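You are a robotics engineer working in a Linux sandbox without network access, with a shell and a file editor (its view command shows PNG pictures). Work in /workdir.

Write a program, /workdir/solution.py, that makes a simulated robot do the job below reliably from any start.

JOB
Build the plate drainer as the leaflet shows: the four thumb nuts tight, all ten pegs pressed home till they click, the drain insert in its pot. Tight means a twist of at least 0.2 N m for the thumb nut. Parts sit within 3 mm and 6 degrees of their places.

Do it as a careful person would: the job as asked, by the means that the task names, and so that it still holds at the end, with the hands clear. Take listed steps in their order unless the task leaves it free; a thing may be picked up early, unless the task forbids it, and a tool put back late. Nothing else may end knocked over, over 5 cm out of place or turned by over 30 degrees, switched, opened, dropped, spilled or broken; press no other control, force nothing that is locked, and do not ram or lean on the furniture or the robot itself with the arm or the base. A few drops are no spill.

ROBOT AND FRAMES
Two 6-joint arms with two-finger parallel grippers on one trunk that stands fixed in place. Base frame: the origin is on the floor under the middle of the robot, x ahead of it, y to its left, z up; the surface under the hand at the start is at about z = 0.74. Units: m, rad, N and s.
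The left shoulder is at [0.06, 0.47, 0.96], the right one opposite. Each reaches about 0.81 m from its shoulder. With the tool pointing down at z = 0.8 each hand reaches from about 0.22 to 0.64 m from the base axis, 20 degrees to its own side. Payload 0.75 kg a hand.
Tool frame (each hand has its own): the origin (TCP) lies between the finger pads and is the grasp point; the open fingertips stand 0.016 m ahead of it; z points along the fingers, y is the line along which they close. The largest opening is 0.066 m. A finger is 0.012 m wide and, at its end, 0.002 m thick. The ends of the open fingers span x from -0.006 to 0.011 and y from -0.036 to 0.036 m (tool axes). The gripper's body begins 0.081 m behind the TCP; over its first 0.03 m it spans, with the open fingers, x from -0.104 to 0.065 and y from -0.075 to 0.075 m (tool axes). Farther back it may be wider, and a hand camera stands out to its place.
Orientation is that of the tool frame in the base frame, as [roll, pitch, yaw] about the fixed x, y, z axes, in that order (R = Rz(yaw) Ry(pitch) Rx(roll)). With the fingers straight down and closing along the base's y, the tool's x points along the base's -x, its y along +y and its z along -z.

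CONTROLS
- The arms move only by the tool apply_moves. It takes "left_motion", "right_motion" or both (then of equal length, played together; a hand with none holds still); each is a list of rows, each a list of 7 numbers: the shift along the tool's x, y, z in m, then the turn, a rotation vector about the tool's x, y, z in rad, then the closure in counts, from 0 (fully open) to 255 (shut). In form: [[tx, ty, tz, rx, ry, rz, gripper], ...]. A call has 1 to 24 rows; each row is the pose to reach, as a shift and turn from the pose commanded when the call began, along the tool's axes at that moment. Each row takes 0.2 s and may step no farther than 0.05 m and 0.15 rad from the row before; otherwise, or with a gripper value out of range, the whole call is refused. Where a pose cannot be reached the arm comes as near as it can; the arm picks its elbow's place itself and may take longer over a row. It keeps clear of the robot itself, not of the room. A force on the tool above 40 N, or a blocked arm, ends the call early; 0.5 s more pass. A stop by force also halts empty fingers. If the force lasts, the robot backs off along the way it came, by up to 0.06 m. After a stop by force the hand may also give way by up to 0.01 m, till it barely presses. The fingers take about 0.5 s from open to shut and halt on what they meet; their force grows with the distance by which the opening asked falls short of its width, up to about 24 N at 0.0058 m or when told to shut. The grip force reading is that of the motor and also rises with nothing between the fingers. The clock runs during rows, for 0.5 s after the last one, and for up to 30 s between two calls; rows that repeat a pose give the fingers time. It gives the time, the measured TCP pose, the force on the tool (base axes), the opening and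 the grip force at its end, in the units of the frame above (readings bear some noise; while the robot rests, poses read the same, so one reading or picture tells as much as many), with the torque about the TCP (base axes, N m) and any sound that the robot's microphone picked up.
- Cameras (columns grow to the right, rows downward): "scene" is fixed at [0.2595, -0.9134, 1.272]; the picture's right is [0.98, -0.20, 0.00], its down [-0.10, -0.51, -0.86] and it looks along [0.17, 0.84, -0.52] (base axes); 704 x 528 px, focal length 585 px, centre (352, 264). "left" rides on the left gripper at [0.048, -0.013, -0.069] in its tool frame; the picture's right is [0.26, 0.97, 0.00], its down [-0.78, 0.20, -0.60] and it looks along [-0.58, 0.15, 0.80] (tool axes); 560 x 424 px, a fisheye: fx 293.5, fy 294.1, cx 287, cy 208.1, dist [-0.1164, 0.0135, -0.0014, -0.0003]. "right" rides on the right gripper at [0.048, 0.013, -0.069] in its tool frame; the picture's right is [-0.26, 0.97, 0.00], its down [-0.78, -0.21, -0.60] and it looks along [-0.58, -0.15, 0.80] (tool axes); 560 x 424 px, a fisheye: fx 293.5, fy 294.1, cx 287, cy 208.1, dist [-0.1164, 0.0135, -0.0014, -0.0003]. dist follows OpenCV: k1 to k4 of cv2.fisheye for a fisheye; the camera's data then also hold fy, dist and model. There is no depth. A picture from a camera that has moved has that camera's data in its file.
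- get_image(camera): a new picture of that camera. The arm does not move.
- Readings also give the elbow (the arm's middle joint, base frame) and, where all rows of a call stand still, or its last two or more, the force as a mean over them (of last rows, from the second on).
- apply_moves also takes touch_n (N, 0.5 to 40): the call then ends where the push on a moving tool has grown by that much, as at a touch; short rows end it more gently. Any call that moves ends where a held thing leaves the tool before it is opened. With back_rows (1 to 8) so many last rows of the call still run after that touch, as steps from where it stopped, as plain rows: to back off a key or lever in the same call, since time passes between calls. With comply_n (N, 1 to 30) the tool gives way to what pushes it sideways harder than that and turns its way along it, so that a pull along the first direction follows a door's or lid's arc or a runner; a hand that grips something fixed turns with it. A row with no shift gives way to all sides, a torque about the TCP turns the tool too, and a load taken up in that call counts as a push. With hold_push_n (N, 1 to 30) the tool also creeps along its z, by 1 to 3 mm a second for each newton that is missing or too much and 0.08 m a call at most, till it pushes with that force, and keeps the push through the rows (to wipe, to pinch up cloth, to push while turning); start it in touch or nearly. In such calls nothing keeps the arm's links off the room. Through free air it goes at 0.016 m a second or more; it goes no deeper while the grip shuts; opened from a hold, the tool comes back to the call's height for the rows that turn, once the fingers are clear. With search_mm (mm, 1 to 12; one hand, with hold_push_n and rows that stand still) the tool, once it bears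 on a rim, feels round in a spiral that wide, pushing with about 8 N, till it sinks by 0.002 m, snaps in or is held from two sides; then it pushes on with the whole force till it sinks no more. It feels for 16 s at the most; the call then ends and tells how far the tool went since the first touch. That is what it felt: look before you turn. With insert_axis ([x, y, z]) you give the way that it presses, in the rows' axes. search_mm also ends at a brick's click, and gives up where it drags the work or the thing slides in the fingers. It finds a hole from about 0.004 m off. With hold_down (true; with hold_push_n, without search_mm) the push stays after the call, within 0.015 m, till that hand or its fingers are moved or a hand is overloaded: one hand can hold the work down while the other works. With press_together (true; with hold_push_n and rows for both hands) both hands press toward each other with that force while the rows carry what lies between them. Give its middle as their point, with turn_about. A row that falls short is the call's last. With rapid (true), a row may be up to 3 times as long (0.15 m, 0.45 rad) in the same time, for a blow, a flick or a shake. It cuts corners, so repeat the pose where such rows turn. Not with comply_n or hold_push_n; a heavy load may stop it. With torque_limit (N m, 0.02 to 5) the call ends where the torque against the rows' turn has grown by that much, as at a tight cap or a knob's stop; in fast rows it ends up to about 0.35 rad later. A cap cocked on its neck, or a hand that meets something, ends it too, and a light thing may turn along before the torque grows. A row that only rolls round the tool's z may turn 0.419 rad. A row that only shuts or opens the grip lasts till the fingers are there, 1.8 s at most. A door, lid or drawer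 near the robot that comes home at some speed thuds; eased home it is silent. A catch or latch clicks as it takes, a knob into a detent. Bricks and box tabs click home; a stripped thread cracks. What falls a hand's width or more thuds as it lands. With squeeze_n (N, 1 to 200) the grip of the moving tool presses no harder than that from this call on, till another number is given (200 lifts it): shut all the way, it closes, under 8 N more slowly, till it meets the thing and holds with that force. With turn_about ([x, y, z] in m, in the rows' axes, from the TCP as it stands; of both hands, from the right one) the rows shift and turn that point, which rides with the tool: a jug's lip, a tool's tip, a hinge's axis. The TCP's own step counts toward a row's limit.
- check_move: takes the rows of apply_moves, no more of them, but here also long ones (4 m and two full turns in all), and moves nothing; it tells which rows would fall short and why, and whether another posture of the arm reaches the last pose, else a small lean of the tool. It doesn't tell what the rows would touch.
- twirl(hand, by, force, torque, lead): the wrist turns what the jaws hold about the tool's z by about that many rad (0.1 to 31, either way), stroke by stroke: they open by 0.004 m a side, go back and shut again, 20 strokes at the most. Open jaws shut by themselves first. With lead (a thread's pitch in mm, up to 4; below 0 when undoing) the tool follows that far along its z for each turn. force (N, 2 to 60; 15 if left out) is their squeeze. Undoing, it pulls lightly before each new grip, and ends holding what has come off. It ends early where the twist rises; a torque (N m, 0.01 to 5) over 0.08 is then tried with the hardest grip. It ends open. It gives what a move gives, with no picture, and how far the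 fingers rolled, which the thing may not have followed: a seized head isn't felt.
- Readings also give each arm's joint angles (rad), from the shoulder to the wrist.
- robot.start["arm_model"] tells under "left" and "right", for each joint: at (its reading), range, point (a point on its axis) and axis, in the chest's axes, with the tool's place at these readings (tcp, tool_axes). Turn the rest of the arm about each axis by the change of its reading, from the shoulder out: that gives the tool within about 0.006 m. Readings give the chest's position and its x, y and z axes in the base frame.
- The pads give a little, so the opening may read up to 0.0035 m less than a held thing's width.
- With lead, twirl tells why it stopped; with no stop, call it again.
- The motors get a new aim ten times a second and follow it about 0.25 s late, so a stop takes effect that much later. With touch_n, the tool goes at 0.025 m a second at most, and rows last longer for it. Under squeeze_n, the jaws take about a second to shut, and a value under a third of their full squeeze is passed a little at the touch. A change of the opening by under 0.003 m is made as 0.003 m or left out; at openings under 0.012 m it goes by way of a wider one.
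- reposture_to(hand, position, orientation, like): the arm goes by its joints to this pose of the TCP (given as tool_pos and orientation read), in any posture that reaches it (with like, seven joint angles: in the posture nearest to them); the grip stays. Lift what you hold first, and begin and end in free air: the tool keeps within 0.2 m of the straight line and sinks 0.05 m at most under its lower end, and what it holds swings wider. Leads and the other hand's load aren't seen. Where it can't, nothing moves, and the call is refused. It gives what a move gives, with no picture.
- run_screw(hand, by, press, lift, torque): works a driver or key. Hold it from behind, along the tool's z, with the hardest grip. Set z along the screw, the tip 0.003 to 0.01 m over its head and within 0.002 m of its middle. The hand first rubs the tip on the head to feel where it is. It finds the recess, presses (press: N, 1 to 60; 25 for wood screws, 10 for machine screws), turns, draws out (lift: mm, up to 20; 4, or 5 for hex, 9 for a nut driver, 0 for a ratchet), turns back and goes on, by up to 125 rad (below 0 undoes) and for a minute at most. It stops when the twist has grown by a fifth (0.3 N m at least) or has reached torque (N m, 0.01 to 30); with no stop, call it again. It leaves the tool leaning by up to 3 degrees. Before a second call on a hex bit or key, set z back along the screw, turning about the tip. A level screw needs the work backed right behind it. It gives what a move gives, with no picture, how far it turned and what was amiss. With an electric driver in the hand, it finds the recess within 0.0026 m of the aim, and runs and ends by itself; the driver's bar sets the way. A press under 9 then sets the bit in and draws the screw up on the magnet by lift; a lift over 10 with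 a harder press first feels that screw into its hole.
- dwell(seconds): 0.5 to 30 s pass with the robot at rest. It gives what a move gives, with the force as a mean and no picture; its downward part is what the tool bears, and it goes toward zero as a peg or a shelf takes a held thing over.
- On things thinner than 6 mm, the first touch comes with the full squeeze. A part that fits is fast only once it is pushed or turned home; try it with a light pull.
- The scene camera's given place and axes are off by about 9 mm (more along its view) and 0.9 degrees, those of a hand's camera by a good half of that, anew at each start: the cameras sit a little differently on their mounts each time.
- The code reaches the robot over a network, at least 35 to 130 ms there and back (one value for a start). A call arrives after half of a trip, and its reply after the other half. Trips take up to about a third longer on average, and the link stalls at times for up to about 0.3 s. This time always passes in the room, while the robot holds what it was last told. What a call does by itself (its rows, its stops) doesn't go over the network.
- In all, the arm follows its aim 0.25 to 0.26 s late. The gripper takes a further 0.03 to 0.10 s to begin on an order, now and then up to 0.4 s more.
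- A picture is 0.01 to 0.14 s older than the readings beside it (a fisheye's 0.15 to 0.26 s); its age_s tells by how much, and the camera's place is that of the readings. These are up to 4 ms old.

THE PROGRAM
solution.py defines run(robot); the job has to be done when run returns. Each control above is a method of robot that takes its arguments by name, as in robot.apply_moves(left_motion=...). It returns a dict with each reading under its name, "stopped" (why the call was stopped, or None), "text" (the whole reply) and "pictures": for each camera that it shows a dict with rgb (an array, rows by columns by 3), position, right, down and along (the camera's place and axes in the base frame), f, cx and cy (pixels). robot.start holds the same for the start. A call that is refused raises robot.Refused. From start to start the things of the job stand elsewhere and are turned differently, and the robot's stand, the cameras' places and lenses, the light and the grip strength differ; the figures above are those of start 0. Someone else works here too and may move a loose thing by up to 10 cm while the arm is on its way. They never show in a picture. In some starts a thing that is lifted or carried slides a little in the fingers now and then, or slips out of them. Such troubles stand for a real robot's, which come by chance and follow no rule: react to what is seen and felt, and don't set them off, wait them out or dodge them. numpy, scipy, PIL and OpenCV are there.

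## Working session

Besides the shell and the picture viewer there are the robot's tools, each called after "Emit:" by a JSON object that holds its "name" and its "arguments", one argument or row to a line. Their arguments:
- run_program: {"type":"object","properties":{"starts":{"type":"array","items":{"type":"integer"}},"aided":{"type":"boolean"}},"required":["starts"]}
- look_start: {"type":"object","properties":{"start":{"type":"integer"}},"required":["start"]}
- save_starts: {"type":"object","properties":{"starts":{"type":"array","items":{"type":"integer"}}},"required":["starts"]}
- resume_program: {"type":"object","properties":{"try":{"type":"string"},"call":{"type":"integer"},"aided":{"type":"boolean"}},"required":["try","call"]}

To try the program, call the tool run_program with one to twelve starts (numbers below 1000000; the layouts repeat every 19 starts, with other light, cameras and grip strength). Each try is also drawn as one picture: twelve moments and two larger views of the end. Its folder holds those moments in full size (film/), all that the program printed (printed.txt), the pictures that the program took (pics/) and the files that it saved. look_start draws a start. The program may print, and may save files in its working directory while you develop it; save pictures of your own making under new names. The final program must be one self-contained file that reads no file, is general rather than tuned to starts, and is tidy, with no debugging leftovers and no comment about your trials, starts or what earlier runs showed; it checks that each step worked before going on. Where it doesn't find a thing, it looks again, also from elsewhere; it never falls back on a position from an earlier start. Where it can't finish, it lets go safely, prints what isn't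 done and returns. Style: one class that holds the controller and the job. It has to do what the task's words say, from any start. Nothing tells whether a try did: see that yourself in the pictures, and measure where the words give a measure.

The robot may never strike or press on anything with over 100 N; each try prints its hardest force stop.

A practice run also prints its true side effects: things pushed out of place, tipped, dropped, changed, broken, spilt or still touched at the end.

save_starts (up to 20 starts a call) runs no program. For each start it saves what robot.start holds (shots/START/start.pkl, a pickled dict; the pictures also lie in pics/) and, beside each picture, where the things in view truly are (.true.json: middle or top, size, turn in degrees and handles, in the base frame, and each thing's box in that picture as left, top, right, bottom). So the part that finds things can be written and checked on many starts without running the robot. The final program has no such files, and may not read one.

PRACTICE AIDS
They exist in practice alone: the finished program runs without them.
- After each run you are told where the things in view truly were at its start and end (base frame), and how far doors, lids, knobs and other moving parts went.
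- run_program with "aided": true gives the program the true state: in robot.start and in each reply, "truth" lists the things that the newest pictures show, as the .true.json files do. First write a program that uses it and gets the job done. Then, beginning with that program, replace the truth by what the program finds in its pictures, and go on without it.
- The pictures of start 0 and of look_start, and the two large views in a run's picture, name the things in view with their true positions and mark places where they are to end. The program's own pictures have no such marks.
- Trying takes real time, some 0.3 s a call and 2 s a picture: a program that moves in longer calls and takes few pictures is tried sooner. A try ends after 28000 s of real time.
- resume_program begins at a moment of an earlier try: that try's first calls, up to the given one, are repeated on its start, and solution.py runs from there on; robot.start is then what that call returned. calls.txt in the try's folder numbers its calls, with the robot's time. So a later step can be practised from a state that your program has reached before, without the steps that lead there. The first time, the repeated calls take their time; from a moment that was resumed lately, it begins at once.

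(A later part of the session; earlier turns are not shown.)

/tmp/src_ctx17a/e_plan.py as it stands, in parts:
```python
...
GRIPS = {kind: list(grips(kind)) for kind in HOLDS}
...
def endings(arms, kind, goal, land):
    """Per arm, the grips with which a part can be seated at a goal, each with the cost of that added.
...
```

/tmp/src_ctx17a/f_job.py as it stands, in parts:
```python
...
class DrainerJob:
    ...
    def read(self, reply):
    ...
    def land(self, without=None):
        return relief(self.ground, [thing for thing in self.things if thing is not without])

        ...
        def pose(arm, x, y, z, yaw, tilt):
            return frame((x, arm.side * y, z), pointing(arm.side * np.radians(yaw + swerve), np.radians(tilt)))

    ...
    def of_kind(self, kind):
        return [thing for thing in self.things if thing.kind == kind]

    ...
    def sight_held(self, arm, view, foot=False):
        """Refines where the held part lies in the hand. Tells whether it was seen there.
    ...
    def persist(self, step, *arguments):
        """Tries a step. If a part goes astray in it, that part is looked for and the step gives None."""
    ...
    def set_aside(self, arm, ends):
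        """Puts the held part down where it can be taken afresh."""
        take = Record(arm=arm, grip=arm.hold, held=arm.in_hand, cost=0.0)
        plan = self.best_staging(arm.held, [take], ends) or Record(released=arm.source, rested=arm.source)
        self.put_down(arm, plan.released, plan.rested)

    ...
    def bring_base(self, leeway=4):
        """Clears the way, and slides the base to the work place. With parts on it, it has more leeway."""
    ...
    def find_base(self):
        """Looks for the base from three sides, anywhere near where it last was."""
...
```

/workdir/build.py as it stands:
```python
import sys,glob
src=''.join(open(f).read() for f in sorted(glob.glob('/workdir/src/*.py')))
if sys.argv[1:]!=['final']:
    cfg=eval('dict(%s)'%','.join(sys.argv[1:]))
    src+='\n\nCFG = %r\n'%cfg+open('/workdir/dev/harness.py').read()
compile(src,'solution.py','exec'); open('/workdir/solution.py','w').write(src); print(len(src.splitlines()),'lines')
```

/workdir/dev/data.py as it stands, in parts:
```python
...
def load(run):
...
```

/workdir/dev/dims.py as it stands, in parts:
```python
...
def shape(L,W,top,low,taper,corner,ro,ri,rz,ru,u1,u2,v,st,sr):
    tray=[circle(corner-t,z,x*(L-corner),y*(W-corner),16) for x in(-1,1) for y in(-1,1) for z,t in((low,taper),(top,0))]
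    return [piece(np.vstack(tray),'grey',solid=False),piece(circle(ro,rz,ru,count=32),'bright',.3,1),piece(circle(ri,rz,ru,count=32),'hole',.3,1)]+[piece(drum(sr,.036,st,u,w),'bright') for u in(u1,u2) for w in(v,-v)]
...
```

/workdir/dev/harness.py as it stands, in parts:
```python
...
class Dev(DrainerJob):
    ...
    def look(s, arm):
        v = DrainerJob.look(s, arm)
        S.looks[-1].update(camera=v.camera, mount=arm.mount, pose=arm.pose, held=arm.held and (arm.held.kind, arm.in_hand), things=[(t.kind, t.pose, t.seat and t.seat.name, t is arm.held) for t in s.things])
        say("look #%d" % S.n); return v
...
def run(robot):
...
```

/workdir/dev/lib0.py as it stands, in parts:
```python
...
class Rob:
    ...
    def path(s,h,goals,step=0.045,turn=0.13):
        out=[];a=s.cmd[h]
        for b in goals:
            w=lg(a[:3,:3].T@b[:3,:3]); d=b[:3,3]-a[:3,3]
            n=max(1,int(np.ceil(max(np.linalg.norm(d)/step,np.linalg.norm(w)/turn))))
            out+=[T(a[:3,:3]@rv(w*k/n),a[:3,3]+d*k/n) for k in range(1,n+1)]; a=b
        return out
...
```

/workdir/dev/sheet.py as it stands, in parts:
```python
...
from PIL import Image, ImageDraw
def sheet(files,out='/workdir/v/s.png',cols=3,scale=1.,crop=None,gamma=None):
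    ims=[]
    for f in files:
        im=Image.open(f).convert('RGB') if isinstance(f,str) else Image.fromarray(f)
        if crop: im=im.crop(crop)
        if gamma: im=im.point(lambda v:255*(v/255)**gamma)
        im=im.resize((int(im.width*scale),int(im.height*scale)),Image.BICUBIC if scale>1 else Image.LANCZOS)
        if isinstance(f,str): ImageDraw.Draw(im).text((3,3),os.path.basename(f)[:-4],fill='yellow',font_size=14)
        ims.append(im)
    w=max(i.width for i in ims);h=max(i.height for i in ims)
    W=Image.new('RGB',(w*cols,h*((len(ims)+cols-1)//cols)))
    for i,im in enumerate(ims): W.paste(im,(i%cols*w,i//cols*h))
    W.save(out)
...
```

```bash
cd /workdir; cat > dev/s_jam.py <<'EOF'
D = pickle.load(open('/workdir/runs/055_start60/looks.pkl', 'rb'))
L = [l for l in D['looks'] if l['n'] == 133][0]
arm = job.arms[0]
thing = min(job.of_kind('bearer'), key=lambda t, np=np: np.hypot(t.pose[0, 3] - .348, t.pose[1, 3] - .544))
arm.held, arm.in_hand, arm.source, arm.opening = thing, L['held'][1], thing.pose, 0
arm.hold = [g for g in GRIPS['bearer'] if g.tilt == 0.26 and g.seats][0]
job.arms[1].opening = 0.02
job.read(job.robot.start)
for a in job.arms:
    a.command, a.in_step = a.reading, False
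seat = job.open_seats[0]
ends = endings(job.arms, 'bearer', job.base.pose @ seat.pose, job.land(thing))
print('seen', job.sight_held(arm, job.look(arm)))
def go(job=job, arm=arm, ends=ends):
    job.set_aside(arm, ends)
    job.find_base()
    job.bring_base(leeway=1)
job.persist(go)
job.run()
EOF
python3 build.py "resume='/workdir/runs/055_start60/ck/110.pkl'" "stop='left bearer'" "script='/workdir/dev/s_jam.py'"; grep -n "class Proxy" -A12 dev/harness.py | head -30; sed -n 147,151p runs/055_start60/calls.txt
```

```text
2240 lines
22:class Proxy:
23-    def __init__(s, robot): s._r = robot; s.start = robot.start; s.Refused = robot.Refused
24-    def __getattr__(s, name):
25-        def call(**kw):
26-            try: r = getattr(s._r, name)(**kw)
27-            except s.Refused as e:
28-                say("REFUSED", name, e); raise
29-            S.n += 1
30-            if "truth" in r: S.truth = r["truth"]
31-            if name == "get_image" and (r.get("heard") or "heard" in r["text"]): say("#%d image HEARD" % S.n, r.get("heard"), r["text"][-200:])
32-            if name == "get_image" and not getattr(S, "shown", 0): S.shown = 1; say("image keys", list(r), repr(r["text"][:300]))
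33-            if "time_s" in r and name != "get_image":
34-                S.t = r["time_s"]; hs = [h for h in ("left", "right") if h + "_motion" in kw or kw.get("hand") == h]
147 241.9 s apply_moves
148 245.1 s apply_moves
149 247.2 s apply_moves
150 249.5 s apply_moves
151 249.6 s get_image
```

Emit:
{"name": "resume_program", "arguments": {
  "try": "055_start60",
  "call": 149
}}

```text
start 60: the program ran to its end; ended at 381 s after 77 calls; force stops 0; side effects: none; picture: runs/057_start60/film.png
truly, at the start (base frame, m): drainer base middle [0.496, 0.075, 0.764], turned -86.0 degrees; short bearer middle [0.282, 0.232, 0.748], turned 97.0 degrees; peg rail middle [0.447, 0.379, 0.759], turned 1.0 degrees; short bearer middle [0.509, 0.335, 0.758], turned 179.0 degrees; peg rail middle [0.48, 0.536, 0.755], turned 128.0 degrees; cutlery pot middle [0.573, -0.225, 0.79], turned 17.0 degrees; drain insert middle [0.355, -0.408, 0.79], turned 48.0 degrees; thumb nut middle [0.28, -0.016, 0.747], turned 151.0 degrees; thumb nut middle [0.303, 0.08, 0.747], turned 163.0 degrees; thumb nut middle [0.331, -0.076, 0.747], turned 105.0 degrees; thumb nut middle [0.58, -0.291, 0.757], turned -61.0 degrees; plate peg middle [0.375, -0.179, 0.792], turned -90.0 degrees; plate peg middle [0.375, -0.217, 0.792], turned -90.0 degrees; plate peg middle [0.375, -0.255, 0.792], turned -90.0 degrees; plate peg middle [0.375, -0.293, 0.792], turned -90.0 degrees; plate peg middle [0.375, -0.331, 0.792], turned -90.0 degrees
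truly, at the end (base frame, m): drainer base middle [0.381, 0.018, 0.764], turned -90.0 degrees; short bearer middle [0.38, -0.048, 0.754], turned 0.0 degrees; peg rail middle [0.447, 0.379, 0.759], turned 1.0 degrees; short bearer middle [0.509, 0.335, 0.758], turned 179.0 degrees; peg rail middle [0.48, 0.536, 0.755], turned 128.0 degrees; cutlery pot middle [0.573, -0.227, 0.79], turned 17.0 degrees; drain insert middle [0.355, -0.408, 0.79], turned 48.0 degrees; thumb nut middle [0.445, -0.436, 0.747], turned 130.0 degrees; thumb nut middle [0.318, -0.214, 0.757], turned 50.0 degrees; thumb nut middle [0.5, -0.269, 0.757], turned 105.0 degrees; thumb nut middle [0.58, -0.292, 0.757], turned -61.0 degrees; plate peg middle [0.375, -0.181, 0.792], turned -90.0 degrees; plate peg middle [0.375, -0.219, 0.792], turned -90.0 degrees; plate peg middle [0.375, -0.257, 0.792], turned -90.0 degrees; plate peg middle [0.375, -0.295, 0.792], turned -90.0 degrees; plate peg middle [0.375, -0.333, 0.792], turned -90.0 degrees
seen False
Stopped: dev stop. Not done: left bearer, far rail, near rail, far right nut, near right nut, far left nut, near left nut, peg 1 of the far row, peg 2 of the far row, peg 3 of the far row, peg 4 of the far row, peg 5 of the far row, peg 1 of the near row, peg 2 of the near row, peg 3 of the near row, peg 4 of the near row, peg 5 of the near row, pot, insert
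calls 187 sim 381 wall 321
```

```bash
cd /workdir; grep -v ' e(' runs/057_start60/log.txt | cut -c1-150 | head -90; python3 build.py final; awk 'length>120' solution.py; python3 dev/unused.py; grep -n "CFG\|pickle\|open(" solution.py; head -30 solution.py
```

```text
image keys ['stopped', 'text', 'taken', 'pictures'] 'taken'
look #111
- sight_held left = False [9 fits s0.27 n156 d(-6.2,1.1,8.2) r(-15.2,-121.5,-1.3)]
> set_aside left
  > put_down left (384.0,36.0,754.0)l0 (384.0,36.0,754.0)l0
    > travel left (383.9,62.6,789.1)l15
      #112 248.5 rep L0 (367.7,-56.5,814.4) s0.587 q5=1.95 F[-2, 2, -1] Tz-0.00 w25.0
      #113 253.2 app L20 (380.4,-7.2,825.8) s0.549 q5=-0.09 F[9, -14, -3] Tz0.03 w25.0
      #114 257.9 app L20 (384.6,60.3,794.1) s0.480 q5=-2.25 F[6, -8, -2] Tz0.05 w25.0
      #115 259.4 app L4 (384.6,61.1,793.4) s0.480 q5=-2.25 F[4, -3, -2] Tz0.02 w25.0
    < travel True
    look #116
    - sight_held left = True [9 fits s0.31 n157 d(1.7,0.7,2.2) r(-6.1,-122.3,-0.3)]
    #117 261.3 app L5 (384.0,62.3,764.2) s0.480 q5=-2.23 F[-4, 6, 2] Tz0.03 w25.0
    > let_go left 0.042
      #118 262.6 app L1 (384.1,61.8,764.4) s0.480 q5=-2.22 F[0, -1, -2] Tz-0.00 w42.0
      #119 264.3 app L5 (383.6,66.2,809.2) s0.478 q5=-2.25 F[-1, 1, -6] Tz-0.02 w42.0
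    < let_go None
    look #120
    - sight_loose bearer@(383.4,36.2,754.0) l0 = None [1 fits s0.96 n162 d(0.5,4.4,-0.2) r(1.1,5.8,2.8)]
  < put_down None
< set_aside None
> find_base 
  > travel left (383.0,19.8,900.0)l11
    #121 269.2 app L20 (384.5,37.0,860.9) s0.510 q5=-0.14 F[-2, 2, -5] Tz-0.04 w66.0
    #122 273.4 app L18 (383.2,18.6,905.5) s0.533 q5=1.50 F[0, 1, -4] Tz-0.03 w66.0
  < travel True
  look #123
  > travel left (383.0,19.8,900.0)l11
    #124 277.9 app L18 (382.0,20.2,897.2) s0.532 q5=0.01 F[-3, 4, 1] Tz0.07 w66.0
  < travel True
  look #125
  > travel left (383.0,19.8,900.0)l11
    #126 282.4 app L18 (383.5,18.1,904.2) s0.534 q5=-1.50 F[-1, 2, -5] Tz0.01 w66.0
  < travel True
  look #127
< find_base None
CHECKPOINT 127 t 282 wall 191
> bring_base 
  > restage bearer@(387.5,31.2,753.8) l0
    > pick bearer@(387.5,31.2,753.8) l0 left a-0.26 r0.0 o44 c0.1
      > travel left (387.6,29.9,808.5)l14
        #128 291.9 app L20 (388.4,30.5,809.1) s0.510 q5=0.81 F[2, -2, 3] Tz0.01 w66.0
        #129 293.2 app L3 (388.0,30.9,807.3) s0.510 q5=0.81 F[2, -1, 4] Tz0.03 w66.0
      < travel True
      look #130
      - sight_loose bearer@(387.5,31.2,753.8) l0 = None [1 fits s0.64 n136 d(-2.7,0.2,-0.8) r(4.4,-2.6,-9.9)]
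      #131 294.6 app L3 (386.8,31.7,795.0) s0.508 q5=0.82 F[2, -2, 2] Tz-0.02 w44.0
      #132 295.6 app L2 (385.1,30.8,794.6) s0.509 q5=0.82 F[-2, 4, -1] Tz0.03 w44.0
      #133 297.1 app L4 (384.8,31.0,764.1) s0.509 q5=0.83 F[-4, 4, 3] Tz0.00 w44.0
      #134 298.0 app L1 (384.9,31.1,764.1) s0.509 q5=0.83 F[-6, 6, -1] Tz-0.00 w25.0
      #135 299.6 app L5 (385.0,32.1,789.3) s0.509 q5=0.82 F[-1, 1, -6] Tz-0.04 w25.0
    < pick True
    > put_down left (544.0,180.0,748.0)l0 (544.0,180.0,748.0)l0
      > travel left (544.0,179.8,784.1)l14
        #136 303.1 app L14 (544.0,179.9,781.6) s0.540 q5=1.22 F[-7, 4, 2] Tz0.03 w25.0
      < travel True
      look #137
      - sight_held left = True [9 fits s0.41 n147 d(5.5,0.5,-0.2) r(-7.1,28.0,-12.3)]
      #138 304.8 app L4 (542.3,172.5,760.5) s0.541 q5=1.22 F[-10, 4, 2] Tz0.08 w25.0
      > let_go left 0.042
        #139 306.1 app L1 (542.4,172.2,760.4) s0.541 q5=1.22 F[1, 0, 1] Tz0.01 w42.0
        #140 307.8 app L5 (544.7,176.4,808.1) s0.541 q5=1.20 F[6, -2, -4] Tz-0.00 w42.0
      < let_go None
      look #141
      - sight_loose bearer@(542.6,178.1,748.0) l0 = None [1 fits s0.92 n125 d(0.4,3.8,-1.1) r(0.3,-2.5,4.0)]
    < put_down None
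  < restage True
  > drag (380.0,20.0,740.0)l0
    #142 311.3 app L13 (301.5,148.3,814.8) s0.407 q5=0.64 F[0, 2, 2] Tz-0.01 w50.0
    #143 312.1 rep R0 (287.8,-421.5,1020.1) s0.349 q5=0.22 F[0, 0, 0] Tz-0.03 w19.8
    #144 316.8 app R19 (304.0,-125.9,814.6) s0.425 q5=-0.62 F[1, 2, 4] Tz-0.01 w49.8
    look #145
    - sight_base  = (387.2,10.5,740.4)l0 [1 fits s0.80 n309 d(0.5,0.1,0.4) r(-1.8,-0.7,-2.2)]
    #146 318.4 app L4 (303.5,148.0,785.2) s0.405 q5=0.65 F[-1, -1, 4] Tz0.00 w20.0
    #147 319.9 app L4 (303.0,148.7,761.6) s0.406 q5=0.65 F[-4, 6, 4] Tz0.05 w20.0
    look #148
    - sight_base  = (386.9,10.1,740.0)l0 [1 fits s0.81 n316 d(-0.3,-0.3,0.0) r(-1.4,-1.3,0.4)]
    #149 321.7 app R4 (304.4,-125.6,785.4) s0.423 q5=-0.63 F[1, 3, 3] Tz-0.02 w19.8
    #150 323.2 app R4 (304.1,-126.8,763.5) s0.421 q5=-0.63 F[1, 3, 4] Tz-0.04 w19.8
    #151 324.6 app L1 (303.4,147.0,761.6) s0.406 q5=0.65 F[-4, 5, 1] Tz0.01 w2.7
    #152 325.4 app R1 (304.4,-127.4,763.1) s0.421 q5=-0.62 F[3, 4, 4] Tz0.03 w2.7
    #153 326.6 app L3 (299.1,155.1,761.6) s0.395 q5=0.65 F[7, -9, -4] Tz0.00 w2.7 R3 (298.9,-119.3,763.0) s0.425 q5=-0.60 F[-4, -10, 3] Tz0.01 w2.7
    #154 327.5 app L1 (298.6,155.2,761.6) s0.395 q5=0.66 F[-1, 0, 0] Tz0.03 w19.8
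    #155 328.9 app R1 (297.8,-118.2,763.2) s0.425 q5=-0.59 F[0, 1, -2] Tz0.02 w19.8
    #156 330.6 app L5 (298.6,155.0,831.7) s0.402 q5=0.66 F[0, 1, -5] Tz0.01 w19.8 R5 (297.0,-117.3,833.5) s0.432 q5=-0.59 F[-1, -2, -6] Tz0.02 w19.8
    look #157
    - sight_base  = (383.0,18.2,740.4)l0 [1 fits s0.80 n240 d(3.0,-1.8,0.4) r(-2.2,-0.3,-2.4)]
  < drag None
< bring_base None
2121 lines
unused def __init__
triple blanks [] long []
[]
"""Builds the plate drainer: bearers, rails, thumb nuts, pegs, pot and insert.

Every part has a small model of convex pieces whose outlines are fitted to the
hand cameras' pictures. The drainer's base doubles as the target on which both
arms are calibrated.
"""
from contextlib import suppress
from itertools import product
from types import SimpleNamespace as Record

import cv2
import numpy as np
from scipy.ndimage import maximum_filter1d
from scipy.optimize import least_squares
from scipy.spatial import ConvexHull
from scipy.spatial.transform import Rotation
from scipy.stats import siegelslopes

TABLE = 0.74
UP = np.array([0.0, 0.0, 1.0])
DOWN = np.diag([-1.0, 1.0, -1.0])
AROUND = np.array([(0, 0), (-1, 0), (1, 0), (0, 1), (0, -1)])


# ---------------------------------------------------------------- geometry

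def rot(vector):
    return cv2.Rodrigues(np.asarray(vector, float))[0]
```

Emit:
{"name": "run_program", "arguments": {
  "starts": [78,63,64,66]
}}

```text
start 78: the program ran to its end; ended at 1433 s after 888 calls; force stops 0; side effects: none; picture: runs/058_start78/film.png
truly, at the start (base frame, m): drainer base middle [0.527, -0.05, 0.764], turned -93.0 degrees; short bearer middle [0.358, 0.129, 0.755], turned 150.0 degrees; peg rail middle [0.47, 0.27, 0.759], turned 8.0 degrees; short bearer middle [0.637, 0.239, 0.757], turned -164.0 degrees; peg rail middle [0.493, 0.359, 0.759], turned -167.0 degrees; cutlery pot middle [0.457, -0.53, 0.78], turned 58.0 degrees; drain insert middle [0.363, -0.256, 0.8], turned 128.0 degrees; thumb nut middle [0.339, -0.087, 0.747], turned -23.0 degrees; thumb nut middle [0.596, -0.422, 0.757], turned -105.0 degrees; thumb nut middle [0.318, -0.494, 0.747], turned -117.0 degrees; thumb nut middle [0.639, -0.401, 0.757], turned 11.0 degrees; plate peg middle [0.425, -0.279, 0.792], turned -90.0 degrees; plate peg middle [0.425, -0.317, 0.792], turned -90.0 degrees; plate peg middle [0.425, -0.355, 0.792], turned -90.0 degrees; plate peg middle [0.425, -0.393, 0.792], turned -90.0 degrees; plate peg middle [0.425, -0.431, 0.792], turned -90.0 degrees
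truly, at the end (base frame, m): drainer base middle [0.367, -0.019, 0.764], turned -93.0 degrees; short bearer middle [0.363, -0.085, 0.754], turned -4.0 degrees; peg rail middle [0.414, 0.017, 0.771], turned -94.0 degrees; short bearer middle [0.375, 0.123, 0.754], turned -3.0 degrees; peg rail middle [0.324, 0.022, 0.771], turned 86.0 degrees; cutlery pot middle [0.359, -0.145, 0.786], turned 109.0 degrees; drain insert middle [0.358, -0.145, 0.8], turned 142.0 degrees; thumb nut middle [0.408, -0.088, 0.787], turned -69.0 degrees; thumb nut middle [0.318, -0.082, 0.787], turned -63.0 degrees; thumb nut middle [0.42, 0.12, 0.787], turned 58.0 degrees; thumb nut middle [0.33, 0.125, 0.787], turned 101.0 degrees; plate peg middle [0.328, 0.086, 0.809], turned 71.0 degrees; plate peg middle [0.326, 0.054, 0.809], turned -32.0 degrees; plate peg middle [0.324, 0.022, 0.809], turned -19.0 degrees; plate peg middle [0.32, -0.043, 0.809], turned -46.0 degrees; plate peg middle [0.321, -0.011, 0.809], turned -78.0 degrees
The drainer is built.

start 63: the program ran to its end; ended at 1341 s after 868 calls; force stops 0; side effects: none; picture: runs/058_start63/film.png
truly, at the start (base frame, m): drainer base middle [0.522, -0.016, 0.764], turned -88.0 degrees; short bearer middle [0.344, 0.207, 0.758], turned -90.0 degrees; peg rail middle [0.485, 0.305, 0.759], turned 0.0 degrees; short bearer middle [0.656, 0.253, 0.756], turned 13.0 degrees; peg rail middle [0.544, 0.441, 0.749], turned -6.0 degrees; cutlery pot middle [0.661, -0.342, 0.786], turned 23.0 degrees; drain insert middle [0.423, -0.465, 0.79], turned 161.0 degrees; thumb nut middle [0.311, -0.39, 0.747], turned 129.0 degrees; thumb nut middle [0.31, -0.218, 0.747], turned 68.0 degrees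; thumb nut middle [0.303, -0.121, 0.747], turned -123.0 degrees; thumb nut middle [0.339, -0.282, 0.757], turned -21.0 degrees; plate peg middle [0.425, -0.229, 0.792], turned -90.0 degrees; plate peg middle [0.425, -0.267, 0.792], turned -90.0 degrees; plate peg middle [0.425, -0.305, 0.792], turned -90.0 degrees; plate peg middle [0.425, -0.343, 0.792], turned -90.0 degrees; plate peg middle [0.425, -0.381, 0.792], turned -90.0 degrees
truly, at the end (base frame, m): drainer base middle [0.361, -0.009, 0.764], turned -95.0 degrees; short bearer middle [0.374, 0.132, 0.754], turned 175.0 degrees; peg rail middle [0.319, 0.033, 0.771], turned -95.0 degrees; short bearer middle [0.355, -0.076, 0.754], turned -5.0 degrees; peg rail middle [0.409, 0.025, 0.771], turned -95.0 degrees; cutlery pot middle [0.349, -0.134, 0.786], turned -79.0 degrees; drain insert middle [0.35, -0.134, 0.8], turned -145.0 degrees; thumb nut middle [0.419, 0.128, 0.787], turned 147.0 degrees; thumb nut middle [0.31, -0.071, 0.787], turned 74.0 degrees; thumb nut middle [0.329, 0.136, 0.787], turned 119.0 degrees; thumb nut middle [0.399, -0.079, 0.787], turned -32.0 degrees; plate peg middle [0.415, 0.089, 0.809], turned 69.0 degrees; plate peg middle [0.409, 0.025, 0.809], turned 69.0 degrees; plate peg middle [0.319, 0.033, 0.809], turned -66.0 degrees; plate peg middle [0.316, 0.001, 0.809], turned -33.0 degrees; plate peg middle [0.313, -0.031, 0.809], turned -50.0 degrees
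The drainer is built.

start 64: the program ran to its end; ended at 1404 s after 898 calls; force stops 0; side effects: none; picture: runs/058_start64/film.png
truly, at the start (base frame, m): drainer base middle [0.534, -0.034, 0.764], turned -91.0 degrees; short bearer middle [0.339, 0.007, 0.748], turned 137.0 degrees; peg rail middle [0.485, 0.282, 0.759], turned -11.0 degrees; short bearer middle [0.551, 0.203, 0.758], turned -11.0 degrees; peg rail middle [0.549, 0.413, 0.756], turned 113.0 degrees; cutlery pot middle [0.354, -0.526, 0.78], turned 93.0 degrees; drain insert middle [0.452, -0.506, 0.79], turned 30.0 degrees; thumb nut middle [0.304, -0.284, 0.747], turned 81.0 degrees; thumb nut middle [0.293, -0.365, 0.747], turned 138.0 degrees; thumb nut middle [0.649, -0.322, 0.751], turned 2.0 degrees; thumb nut middle [0.593, -0.243, 0.749], turned -9.0 degrees; plate peg middle [0.425, -0.279, 0.792], turned -90.0 degrees; plate peg middle [0.425, -0.317, 0.792], turned -90.0 degrees; plate peg middle [0.425, -0.355, 0.792], turned -90.0 degrees; plate peg middle [0.425, -0.393, 0.792], turned -90.0 degrees; plate peg middle [0.425, -0.431, 0.792], turned -90.0 degrees
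truly, at the end (base frame, m): drainer base middle [0.369, -0.016, 0.764], turned -95.0 degrees; short bearer middle [0.363, -0.082, 0.754], turned 175.0 degrees; peg rail middle [0.327, 0.026, 0.771], turned -95.0 degrees; short bearer middle [0.381, 0.125, 0.754], turned -5.0 degrees; peg rail middle [0.417, 0.018, 0.771], turned -95.0 degrees; cutlery pot middle [0.357, -0.141, 0.786], turned 60.0 degrees; drain insert middle [0.358, -0.141, 0.8], turned 71.0 degrees; thumb nut middle [0.407, -0.086, 0.787], turned 65.0 degrees; thumb nut middle [0.318, -0.078, 0.787], turned 121.0 degrees; thumb nut middle [0.337, 0.129, 0.787], turned -38.0 degrees; thumb nut middle [0.426, 0.121, 0.787], turned -34.0 degrees; plate peg middle [0.33, 0.058, 0.809], turned -64.0 degrees; plate peg middle [0.327, 0.026, 0.809], turned -63.0 degrees; plate peg middle [0.324, -0.006, 0.809], turned -64.0 degrees; plate peg middle [0.321, -0.038, 0.809], turned -48.0 degrees; plate peg middle [0.333, 0.09, 0.809], turned -152.0 degrees
The drainer is built.

start 66: the program ran to its end; ended at 1358 s after 878 calls; force stops 0; side effects: none; picture: runs/058_start66/film.png
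truly, at the start (base frame, m): drainer base middle [0.512, 0.01, 0.764], turned -81.0 degrees; short bearer middle [0.367, 0.271, 0.758], turned -178.0 degrees; peg rail middle [0.472, 0.318, 0.759], turned 3.0 degrees; short bearer middle [0.555, 0.257, 0.758], turned 3.0 degrees; peg rail middle [0.532, 0.442, 0.756], turned -17.0 degrees; cutlery pot middle [0.514, -0.458, 0.78], turned -9.0 degrees; drain insert middle [0.36, -0.179, 0.79], turned 0.0 degrees; thumb nut middle [0.609, -0.229, 0.757], turned -137.0 degrees; thumb nut middle [0.333, -0.423, 0.747], turned 37.0 degrees; thumb nut middle [0.349, -0.473, 0.747], turned -146.0 degrees; thumb nut middle [0.305, -0.356, 0.747], turned 10.0 degrees; plate peg middle [0.425, -0.229, 0.792], turned -90.0 degrees; plate peg middle [0.425, -0.267, 0.792], turned -90.0 degrees; plate peg middle [0.425, -0.305, 0.792], turned -90.0 degrees; plate peg middle [0.425, -0.343, 0.792], turned -90.0 degrees; plate peg middle [0.425, -0.381, 0.792], turned -90.0 degrees
truly, at the end (base frame, m): drainer base middle [0.381, -0.013, 0.764], turned -94.0 degrees; short bearer middle [0.39, 0.128, 0.754], turned 176.0 degrees; peg rail middle [0.339, 0.028, 0.771], turned -94.0 degrees; short bearer middle [0.376, -0.08, 0.754], turned 176.0 degrees; peg rail middle [0.428, 0.022, 0.771], turned -94.0 degrees; cutlery pot middle [0.373, -0.139, 0.786], turned 31.0 degrees; drain insert middle [0.374, -0.138, 0.8], turned 42.0 degrees; thumb nut middle [0.435, 0.125, 0.787], turned 132.0 degrees; thumb nut middle [0.331, -0.076, 0.787], turned 29.0 degrees; thumb nut middle [0.421, -0.082, 0.787], turned -110.0 degrees; thumb nut middle [0.345, 0.131, 0.787], turned -46.0 degrees; plate peg middle [0.43, 0.054,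 0.809], turned 161.0 degrees; plate peg middle [0.432, 0.086, 0.809], turned 148.0 degrees; plate peg middle [0.338, 0.028, 0.809], turned -92.0 degrees; plate peg middle [0.336, -0.004, 0.809], turned -78.0 degrees; plate peg middle [0.334, -0.036, 0.809], turned -47.0 degrees
The drainer is built.
```

```bash
cd /workdir; cp solution.py /tmp/final_058.py; ls runs/058_start78 runs/058_start78/film; for s in 78 63 64 66; do cat runs/058_start$s/printed.txt; cut -d' ' -f4 runs/058_start$s/calls.txt | sort | uniq -c | tr '\n' ' '; echo; done
```

```text
runs/058_start78:
calls.txt
film
film.png
pics
printed.txt
solution.py

runs/058_start78/film:
00_0s.png
01_42s.png
02_101s.png
03_147s.png
04_235s.png
05_325s.png
06_501s.png
07_698s.png
08_864s.png
09_1016s.png
10_1253s.png
11_1433s.png
The drainer is built.
    734 apply_moves       1 dwell     144 get_image       9 reposture_to 
The drainer is built.
    713 apply_moves       1 dwell     145 get_image       9 reposture_to 
The drainer is built.
    741 apply_moves       1 dwell     147 get_image       9 reposture_to 
The drainer is built.
    710 apply_moves       1 dwell     153 get_image      14 reposture_to 
```

View /workdir/runs/058_start78/film.png

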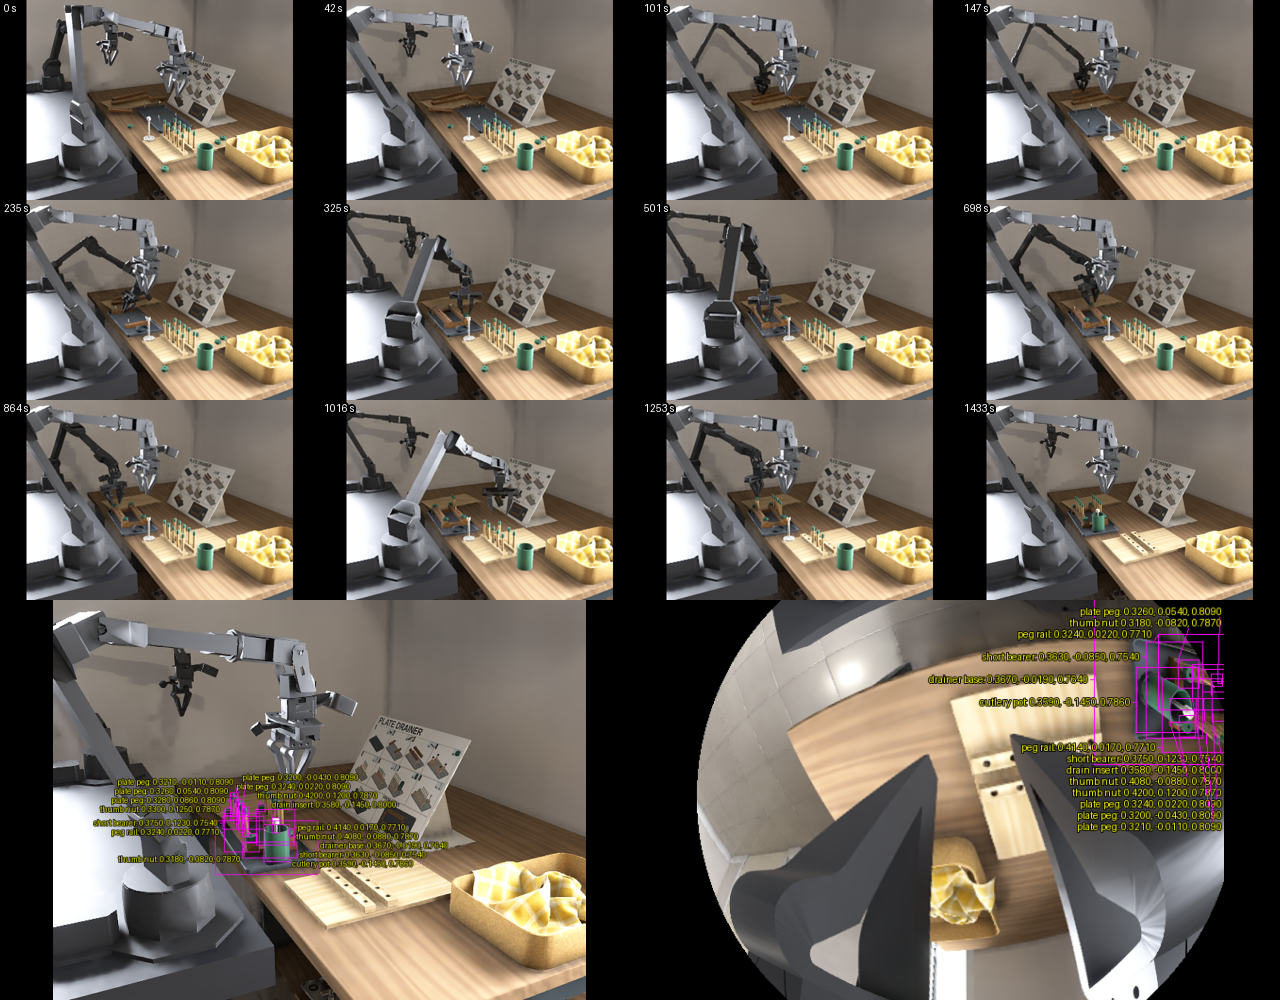

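```bash
cd /workdir; cat > dev/ends.py <<'EOF'
import sys,glob,os,cv2,numpy as np
rows=[]
for d in sorted(glob.glob('/workdir/runs/%s_*'%sys.argv[1])):
    f=sorted(glob.glob(d+'/film/*.png'))[-1]; im=cv2.imread(f); h,w=im.shape[:2]
    c=im[int(h*.40):int(h*.75),int(w*.25):int(w*.62)]
    c=cv2.resize((255*(c/255.)**.7).astype(np.uint8),(660,470),interpolation=cv2.INTER_CUBIC)
    cv2.putText(c,os.path.basename(d),(5,22),0,.7,(0,255,255),2); rows.append(c)
n=2 if len(rows)<=4 else 3
while len(rows)%n: rows.append(0*rows[0])
cv2.imwrite('/workdir/v/s.png',np.vstack([np.hstack(rows[i:i+n]) for i in range(0,len(rows),n)]))
EOF
./py dev/ends.py 058
```

```text
(no output)
```

View /workdir/v/s.png

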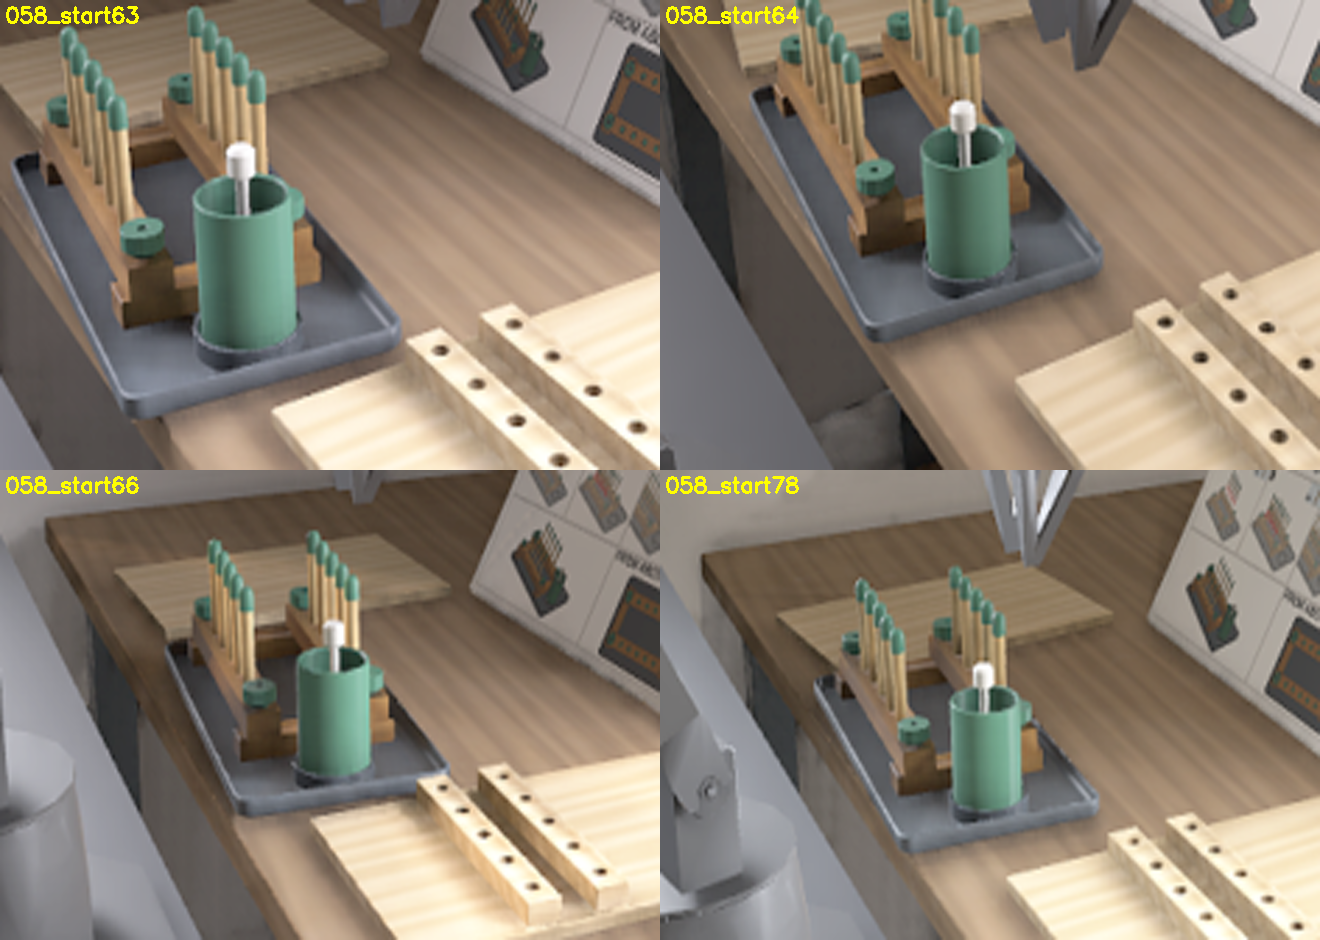

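Emit:
{"name": "run_program", "arguments": {
  "starts": [69,70,72,74,79,109]
}}

```text
start 69: the program ran to its end; ended at 1444 s after 872 calls; force stops 0; side effects: none; picture: runs/059_start69/film.png
truly, at the start (base frame, m): drainer base middle [0.534, 0.044, 0.764], turned -97.0 degrees; short bearer middle [0.465, 0.293, 0.758], turned -157.0 degrees; peg rail middle [0.481, 0.384, 0.759], turned 2.0 degrees; short bearer middle [0.635, 0.36, 0.758], turned -81.0 degrees; peg rail middle [0.447, 0.542, 0.756], turned 112.0 degrees; cutlery pot middle [0.624, -0.214, 0.79], turned -84.0 degrees; drain insert middle [0.444, -0.406, 0.79], turned -164.0 degrees; thumb nut middle [0.323, -0.01, 0.747], turned -88.0 degrees; thumb nut middle [0.307, -0.233, 0.747], turned -132.0 degrees; thumb nut middle [0.394, -0.086, 0.747], turned 141.0 degrees; thumb nut middle [0.305, -0.328, 0.747], turned -55.0 degrees; plate peg middle [0.425, -0.179, 0.792], turned -90.0 degrees; plate peg middle [0.425, -0.217, 0.792], turned -90.0 degrees; plate peg middle [0.425, -0.255, 0.792], turned -90.0 degrees; plate peg middle [0.425, -0.293, 0.792], turned -90.0 degrees; plate peg middle [0.425, -0.331, 0.792], turned -90.0 degrees
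truly, at the end (base frame, m): drainer base middle [0.366, 0.028, 0.764], turned -94.0 degrees; short bearer middle [0.362, -0.038, 0.754], turned -4.0 degrees; peg rail middle [0.324, 0.069, 0.771], turned -94.0 degrees; short bearer middle [0.376, 0.169, 0.754], turned 176.0 degrees; peg rail middle [0.413, 0.062, 0.771], turned -94.0 degrees; cutlery pot middle [0.357, -0.098, 0.786], turned -93.0 degrees; drain insert middle [0.357, -0.098, 0.8], turned -122.0 degrees; thumb nut middle [0.421, 0.166, 0.787], turned 19.0 degrees; thumb nut middle [0.407, -0.041, 0.787], turned -155.0 degrees; thumb nut middle [0.317, -0.035, 0.787], turned 124.0 degrees; thumb nut middle [0.331, 0.173, 0.787], turned 89.0 degrees; plate peg middle [0.415, 0.094, 0.809], turned 43.0 degrees; plate peg middle [0.328, 0.134, 0.809], turned 86.0 degrees; plate peg middle [0.321, 0.037, 0.809], turned -45.0 degrees; plate peg middle [0.418, 0.126, 0.809], turned 89.0 degrees; plate peg middle [0.319, 0.004, 0.809], turned -20.0 degrees
The drainer is built.

start 70: the program ran to its end; ended at 1377 s after 851 calls; force stops 0; side effects: none; picture: runs/059_start70/film.png
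truly, at the start (base frame, m): drainer base middle [0.463, -0.013, 0.764], turned -94.0 degrees; short bearer middle [0.306, 0.195, 0.758], turned 68.0 degrees; peg rail middle [0.425, 0.297, 0.759], turned 4.0 degrees; short bearer middle [0.386, 0.434, 0.753], turned -151.0 degrees; peg rail middle [0.42, 0.362, 0.759], turned 4.0 degrees; cutlery pot middle [0.54, -0.271, 0.79], turned 106.0 degrees; drain insert middle [0.618, -0.358, 0.794], turned -56.0 degrees; thumb nut middle [0.355, -0.434, 0.747], turned -122.0 degrees; thumb nut middle [0.266, -0.293, 0.747], turned 28.0 degrees; thumb nut middle [0.271, -0.118, 0.747], turned 19.0 degrees; thumb nut middle [0.474, -0.425, 0.747], turned 155.0 degrees; plate peg middle [0.375, -0.229, 0.792], turned -90.0 degrees; plate peg middle [0.375, -0.267, 0.792], turned -90.0 degrees; plate peg middle [0.375, -0.305, 0.792], turned -90.0 degrees; plate peg middle [0.375, -0.343, 0.792], turned -90.0 degrees; plate peg middle [0.375, -0.381, 0.792], turned -90.0 degrees
truly, at the end (base frame, m): drainer base middle [0.362, 0.007, 0.764], turned -94.0 degrees; short bearer middle [0.357, -0.058, 0.754], turned 176.0 degrees; peg rail middle [0.409, 0.043, 0.771], turned 86.0 degrees; short bearer middle [0.371, 0.149, 0.754], turned 176.0 degrees; peg rail middle [0.319, 0.049, 0.771], turned -94.0 degrees; cutlery pot middle [0.353, -0.118, 0.786], turned 129.0 degrees; drain insert middle [0.354, -0.117, 0.8], turned -134.0 degrees; thumb nut middle [0.417, 0.146, 0.787], turned 113.0 degrees; thumb nut middle [0.312, -0.055, 0.787], turned -110.0 degrees; thumb nut middle [0.402, -0.062, 0.787], turned -143.0 degrees; thumb nut middle [0.327, 0.152, 0.787], turned 170.0 degrees; plate peg middle [0.408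, 0.043, 0.809], turned 70.0 degrees; plate peg middle [0.319, 0.049, 0.809], turned -35.0 degrees; plate peg middle [0.322, 0.082, 0.809], turned 86.0 degrees; plate peg middle [0.317, 0.017, 0.809], turned -19.0 degrees; plate peg middle [0.315, -0.015, 0.809], turned -49.0 degrees
The drainer is built.

start 72: the program ran to its end; ended at 1385 s after 891 calls; force stops 0; side effects: none; picture: runs/059_start72/film.png
truly, at the start (base frame, m): drainer base middle [0.533, -0.045, 0.764], turned -104.0 degrees; short bearer middle [0.372, 0.201, 0.758], turned -25.0 degrees; peg rail middle [0.485, 0.263, 0.759], turned -2.0 degrees; short bearer middle [0.585, 0.201, 0.758], turned -165.0 degrees; peg rail middle [0.426, 0.369, 0.758], turned -161.0 degrees; cutlery pot middle [0.634, -0.406, 0.79], turned 116.0 degrees; drain insert middle [0.453, -0.487, 0.79], turned -5.0 degrees; thumb nut middle [0.305, -0.041, 0.747], turned 51.0 degrees; thumb nut middle [0.32, -0.434, 0.749], turned 150.0 degrees; thumb nut middle [0.325, -0.179, 0.747], turned 13.0 degrees; thumb nut middle [0.525, -0.292, 0.757], turned 2.0 degrees; plate peg middle [0.425, -0.279, 0.792], turned -90.0 degrees; plate peg middle [0.425, -0.317, 0.792], turned -90.0 degrees; plate peg middle [0.425, -0.355, 0.792], turned -90.0 degrees; plate peg middle [0.425, -0.393, 0.792], turned -90.0 degrees; plate peg middle [0.425, -0.431, 0.792], turned -90.0 degrees
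truly, at the end (base frame, m): drainer base middle [0.379, 0.003, 0.764], turned -97.0 degrees; short bearer middle [0.396, 0.144, 0.754], turned -7.0 degrees; peg rail middle [0.428, 0.035, 0.771], turned -97.0 degrees; short bearer middle [0.371, -0.063, 0.754], turned 174.0 degrees; peg rail middle [0.339, 0.046, 0.771], turned 83.0 degrees; cutlery pot middle [0.364, -0.123, 0.786], turned 105.0 degrees; drain insert middle [0.364, -0.124, 0.8], turned 45.0 degrees; thumb nut middle [0.416, -0.068, 0.787], turned 55.0 degrees; thumb nut middle [0.352, 0.149, 0.787], turned -35.0 degrees; thumb nut middle [0.327, -0.057, 0.787], turned 36.0 degrees; thumb nut middle [0.441, 0.138, 0.787], turned -115.0 degrees; plate peg middle [0.347, 0.11, 0.809], turned 81.0 degrees; plate peg middle [0.436, 0.099, 0.809], turned 84.0 degrees; plate peg middle [0.339, 0.046, 0.809], turned -8.0 degrees; plate peg middle [0.336, 0.014, 0.809], turned -6.0 degrees; plate peg middle [0.332, -0.018, 0.809], turned -36.0 degrees
The drainer is built.

start 74: the program ran to its end; ended at 1468 s after 902 calls; force stops 0; side effects: none; picture: runs/059_start74/film.png
truly, at the start (base frame, m): drainer base middle [0.513, 0.051, 0.764], turned -88.0 degrees; short bearer middle [0.52, 0.397, 0.758], turned 3.0 degrees; peg rail middle [0.479, 0.354, 0.759], turned 3.0 degrees; short bearer middle [0.369, 0.129, 0.748], turned -110.0 degrees; peg rail middle [0.508, 0.494, 0.749], turned 0.0 degrees; cutlery pot middle [0.583, -0.179, 0.79], turned -73.0 degrees; drain insert middle [0.308, -0.366, 0.79], turned -120.0 degrees; thumb nut middle [0.305, -0.112, 0.747], turned 34.0 degrees; thumb nut middle [0.512, -0.402, 0.747], turned 93.0 degrees; thumb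 nut middle [0.637, -0.074, 0.747], turned -101.0 degrees; thumb nut middle [0.422, -0.427, 0.747], turned 178.0 degrees; plate peg middle [0.425, -0.179, 0.792], turned -90.0 degrees; plate peg middle [0.425, -0.217, 0.792], turned -90.0 degrees; plate peg middle [0.425, -0.255, 0.792], turned -90.0 degrees; plate peg middle [0.425, -0.293, 0.792], turned -90.0 degrees; plate peg middle [0.425, -0.331, 0.792], turned -90.0 degrees
truly, at the end (base frame, m): drainer base middle [0.378, 0.039, 0.764], turned -95.0 degrees; short bearer middle [0.391, 0.181, 0.754], turned -5.0 degrees; peg rail middle [0.337, 0.082, 0.771], turned -95.0 degrees; short bearer middle [0.372, -0.026, 0.754], turned 175.0 degrees; peg rail middle [0.426, 0.073, 0.771], turned 85.0 degrees; cutlery pot middle [0.366, -0.086, 0.786], turned -95.0 degrees; drain insert middle [0.365, -0.086, 0.8], turned -82.0 degrees; thumb nut middle [0.417, -0.031, 0.787], turned -114.0 degrees; thumb nut middle [0.436, 0.176, 0.787], turned 67.0 degrees; thumb nut middle [0.347, 0.185, 0.787], turned -74.0 degrees; thumb nut middle [0.327, -0.022, 0.787], turned 164.0 degrees; plate peg middle [0.423, 0.042, 0.809], turned 53.0 degrees; plate peg middle [0.426, 0.074, 0.809], turned 69.0 degrees; plate peg middle [0.342, 0.146, 0.809], turned 102.0 degrees; plate peg middle [0.432, 0.137, 0.809], turned 85.0 degrees; plate peg middle [0.331, 0.018, 0.809], turned -22.0 degrees
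The drainer is built.

start 79: the program ran to its end; ended at 1741 s after 1190 calls; force stops 0; side effects: none; picture: runs/059_start79/film.png
truly, at the start (base frame, m): drainer base middle [0.496, 0.075, 0.764], turned -86.0 degrees; short bearer middle [0.282, 0.232, 0.748], turned 97.0 degrees; peg rail middle [0.447, 0.379, 0.759], turned 1.0 degrees; short bearer middle [0.509, 0.335, 0.758], turned 179.0 degrees; peg rail middle [0.48, 0.536, 0.755], turned 128.0 degrees; cutlery pot middle [0.573, -0.225, 0.79], turned 17.0 degrees; drain insert middle [0.355, -0.408, 0.79], turned 48.0 degrees; thumb nut middle [0.28, -0.016, 0.747], turned 151.0 degrees; thumb nut middle [0.303, 0.08, 0.747], turned 163.0 degrees; thumb nut middle [0.331, -0.076, 0.747], turned 105.0 degrees; thumb nut middle [0.58, -0.291, 0.757], turned -61.0 degrees; plate peg middle [0.375, -0.179, 0.792], turned -90.0 degrees; plate peg middle [0.375, -0.217, 0.792], turned -90.0 degrees; plate peg middle [0.375, -0.255, 0.792], turned -90.0 degrees; plate peg middle [0.375, -0.293, 0.792], turned -90.0 degrees; plate peg middle [0.375, -0.331, 0.792], turned -90.0 degrees
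truly, at the end (base frame, m): drainer base middle [0.366, 0.03, 0.764], turned -97.0 degrees; short bearer middle [0.358, -0.035, 0.754], turned -6.0 degrees; peg rail middle [0.325, 0.073, 0.771], turned -97.0 degrees; short bearer middle [0.382, 0.171, 0.754], turned 174.0 degrees; peg rail middle [0.415, 0.063, 0.771], turned -97.0 degrees; cutlery pot middle [0.352, -0.095, 0.786], turned 17.0 degrees; drain insert middle [0.353, -0.094, 0.8], turned 88.0 degrees; thumb nut middle [0.403, -0.04, 0.787], turned 118.0 degrees; thumb nut middle [0.314, -0.03, 0.787], turned 57.0 degrees; thumb nut middle [0.338, 0.176, 0.787], turned -35.0 degrees; thumb nut middle [0.427, 0.166, 0.787], turned 16.0 degrees; plate peg middle [0.333, 0.137, 0.809], turned 165.0 degrees; plate peg middle [0.418, 0.095, 0.809], turned 67.0 degrees; plate peg middle [0.329, 0.106, 0.811], turned 84.0 degrees; plate peg middle [0.322, 0.041, 0.809], turned -7.0 degrees; plate peg middle [0.318, 0.009, 0.809], turned -6.0 degrees
The drainer is built.

start 109: the program ran to its end; ended at 1399 s after 887 calls; force stops 0; side effects: none; picture: runs/059_start109/film.png
truly, at the start (base frame, m): drainer base middle [0.582, 0.067, 0.764], turned -92.0 degrees; short bearer middle [0.419, 0.121, 0.748], turned -68.0 degrees; peg rail middle [0.552, 0.382, 0.759], turned -2.0 degrees; short bearer middle [0.629, 0.314, 0.758], turned -2.0 degrees; peg rail middle [0.604, 0.472, 0.759], turned 168.0 degrees; cutlery pot middle [0.59, -0.178, 0.79], turned -40.0 degrees; drain insert middle [0.673, -0.317, 0.8], turned -56.0 degrees; thumb nut middle [0.436, -0.122, 0.747], turned -23.0 degrees; thumb nut middle [0.684, -0.243, 0.757], turned 173.0 degrees; thumb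 nut middle [0.684, -0.138, 0.747], turned 169.0 degrees; thumb nut middle [0.359, -0.344, 0.747], turned -170.0 degrees; plate peg middle [0.475, -0.179, 0.792], turned -90.0 degrees; plate peg middle [0.475, -0.217, 0.792], turned -90.0 degrees; plate peg middle [0.475, -0.255, 0.792], turned -90.0 degrees; plate peg middle [0.475, -0.293, 0.792], turned -90.0 degrees; plate peg middle [0.475, -0.331, 0.792], turned -90.0 degrees
truly, at the end (base frame, m): drainer base middle [0.404, 0.034, 0.764], turned -100.0 degrees; short bearer middle [0.393, -0.031, 0.754], turned 170.0 degrees; peg rail middle [0.366, 0.08, 0.771], turned -100.0 degrees; short bearer middle [0.428, 0.175, 0.754], turned -9.0 degrees; peg rail middle [0.455, 0.065, 0.771], turned 80.0 degrees; cutlery pot middle [0.383, -0.089, 0.786], turned 7.0 degrees; drain insert middle [0.383, -0.088, 0.8], turned -49.0 degrees; thumb nut middle [0.437, -0.038, 0.787], turned -14.0 degrees; thumb nut middle [0.472, 0.167, 0.787], turned 162.0 degrees; thumb nut middle [0.384, 0.182, 0.787], turned 138.0 degrees; thumb nut middle [0.349, -0.023, 0.787], turned -158.0 degrees; plate peg middle [0.365, 0.08, 0.809], turned 35.0 degrees; plate peg middle [0.376, 0.143, 0.809], turned 51.0 degrees; plate peg middle [0.444, 0.002, 0.809], turned 50.0 degrees; plate peg middle [0.46, 0.096, 0.809], turned 52.0 degrees; plate peg middle [0.465, 0.128, 0.809], turned 65.0 degrees
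The drainer is built.
```

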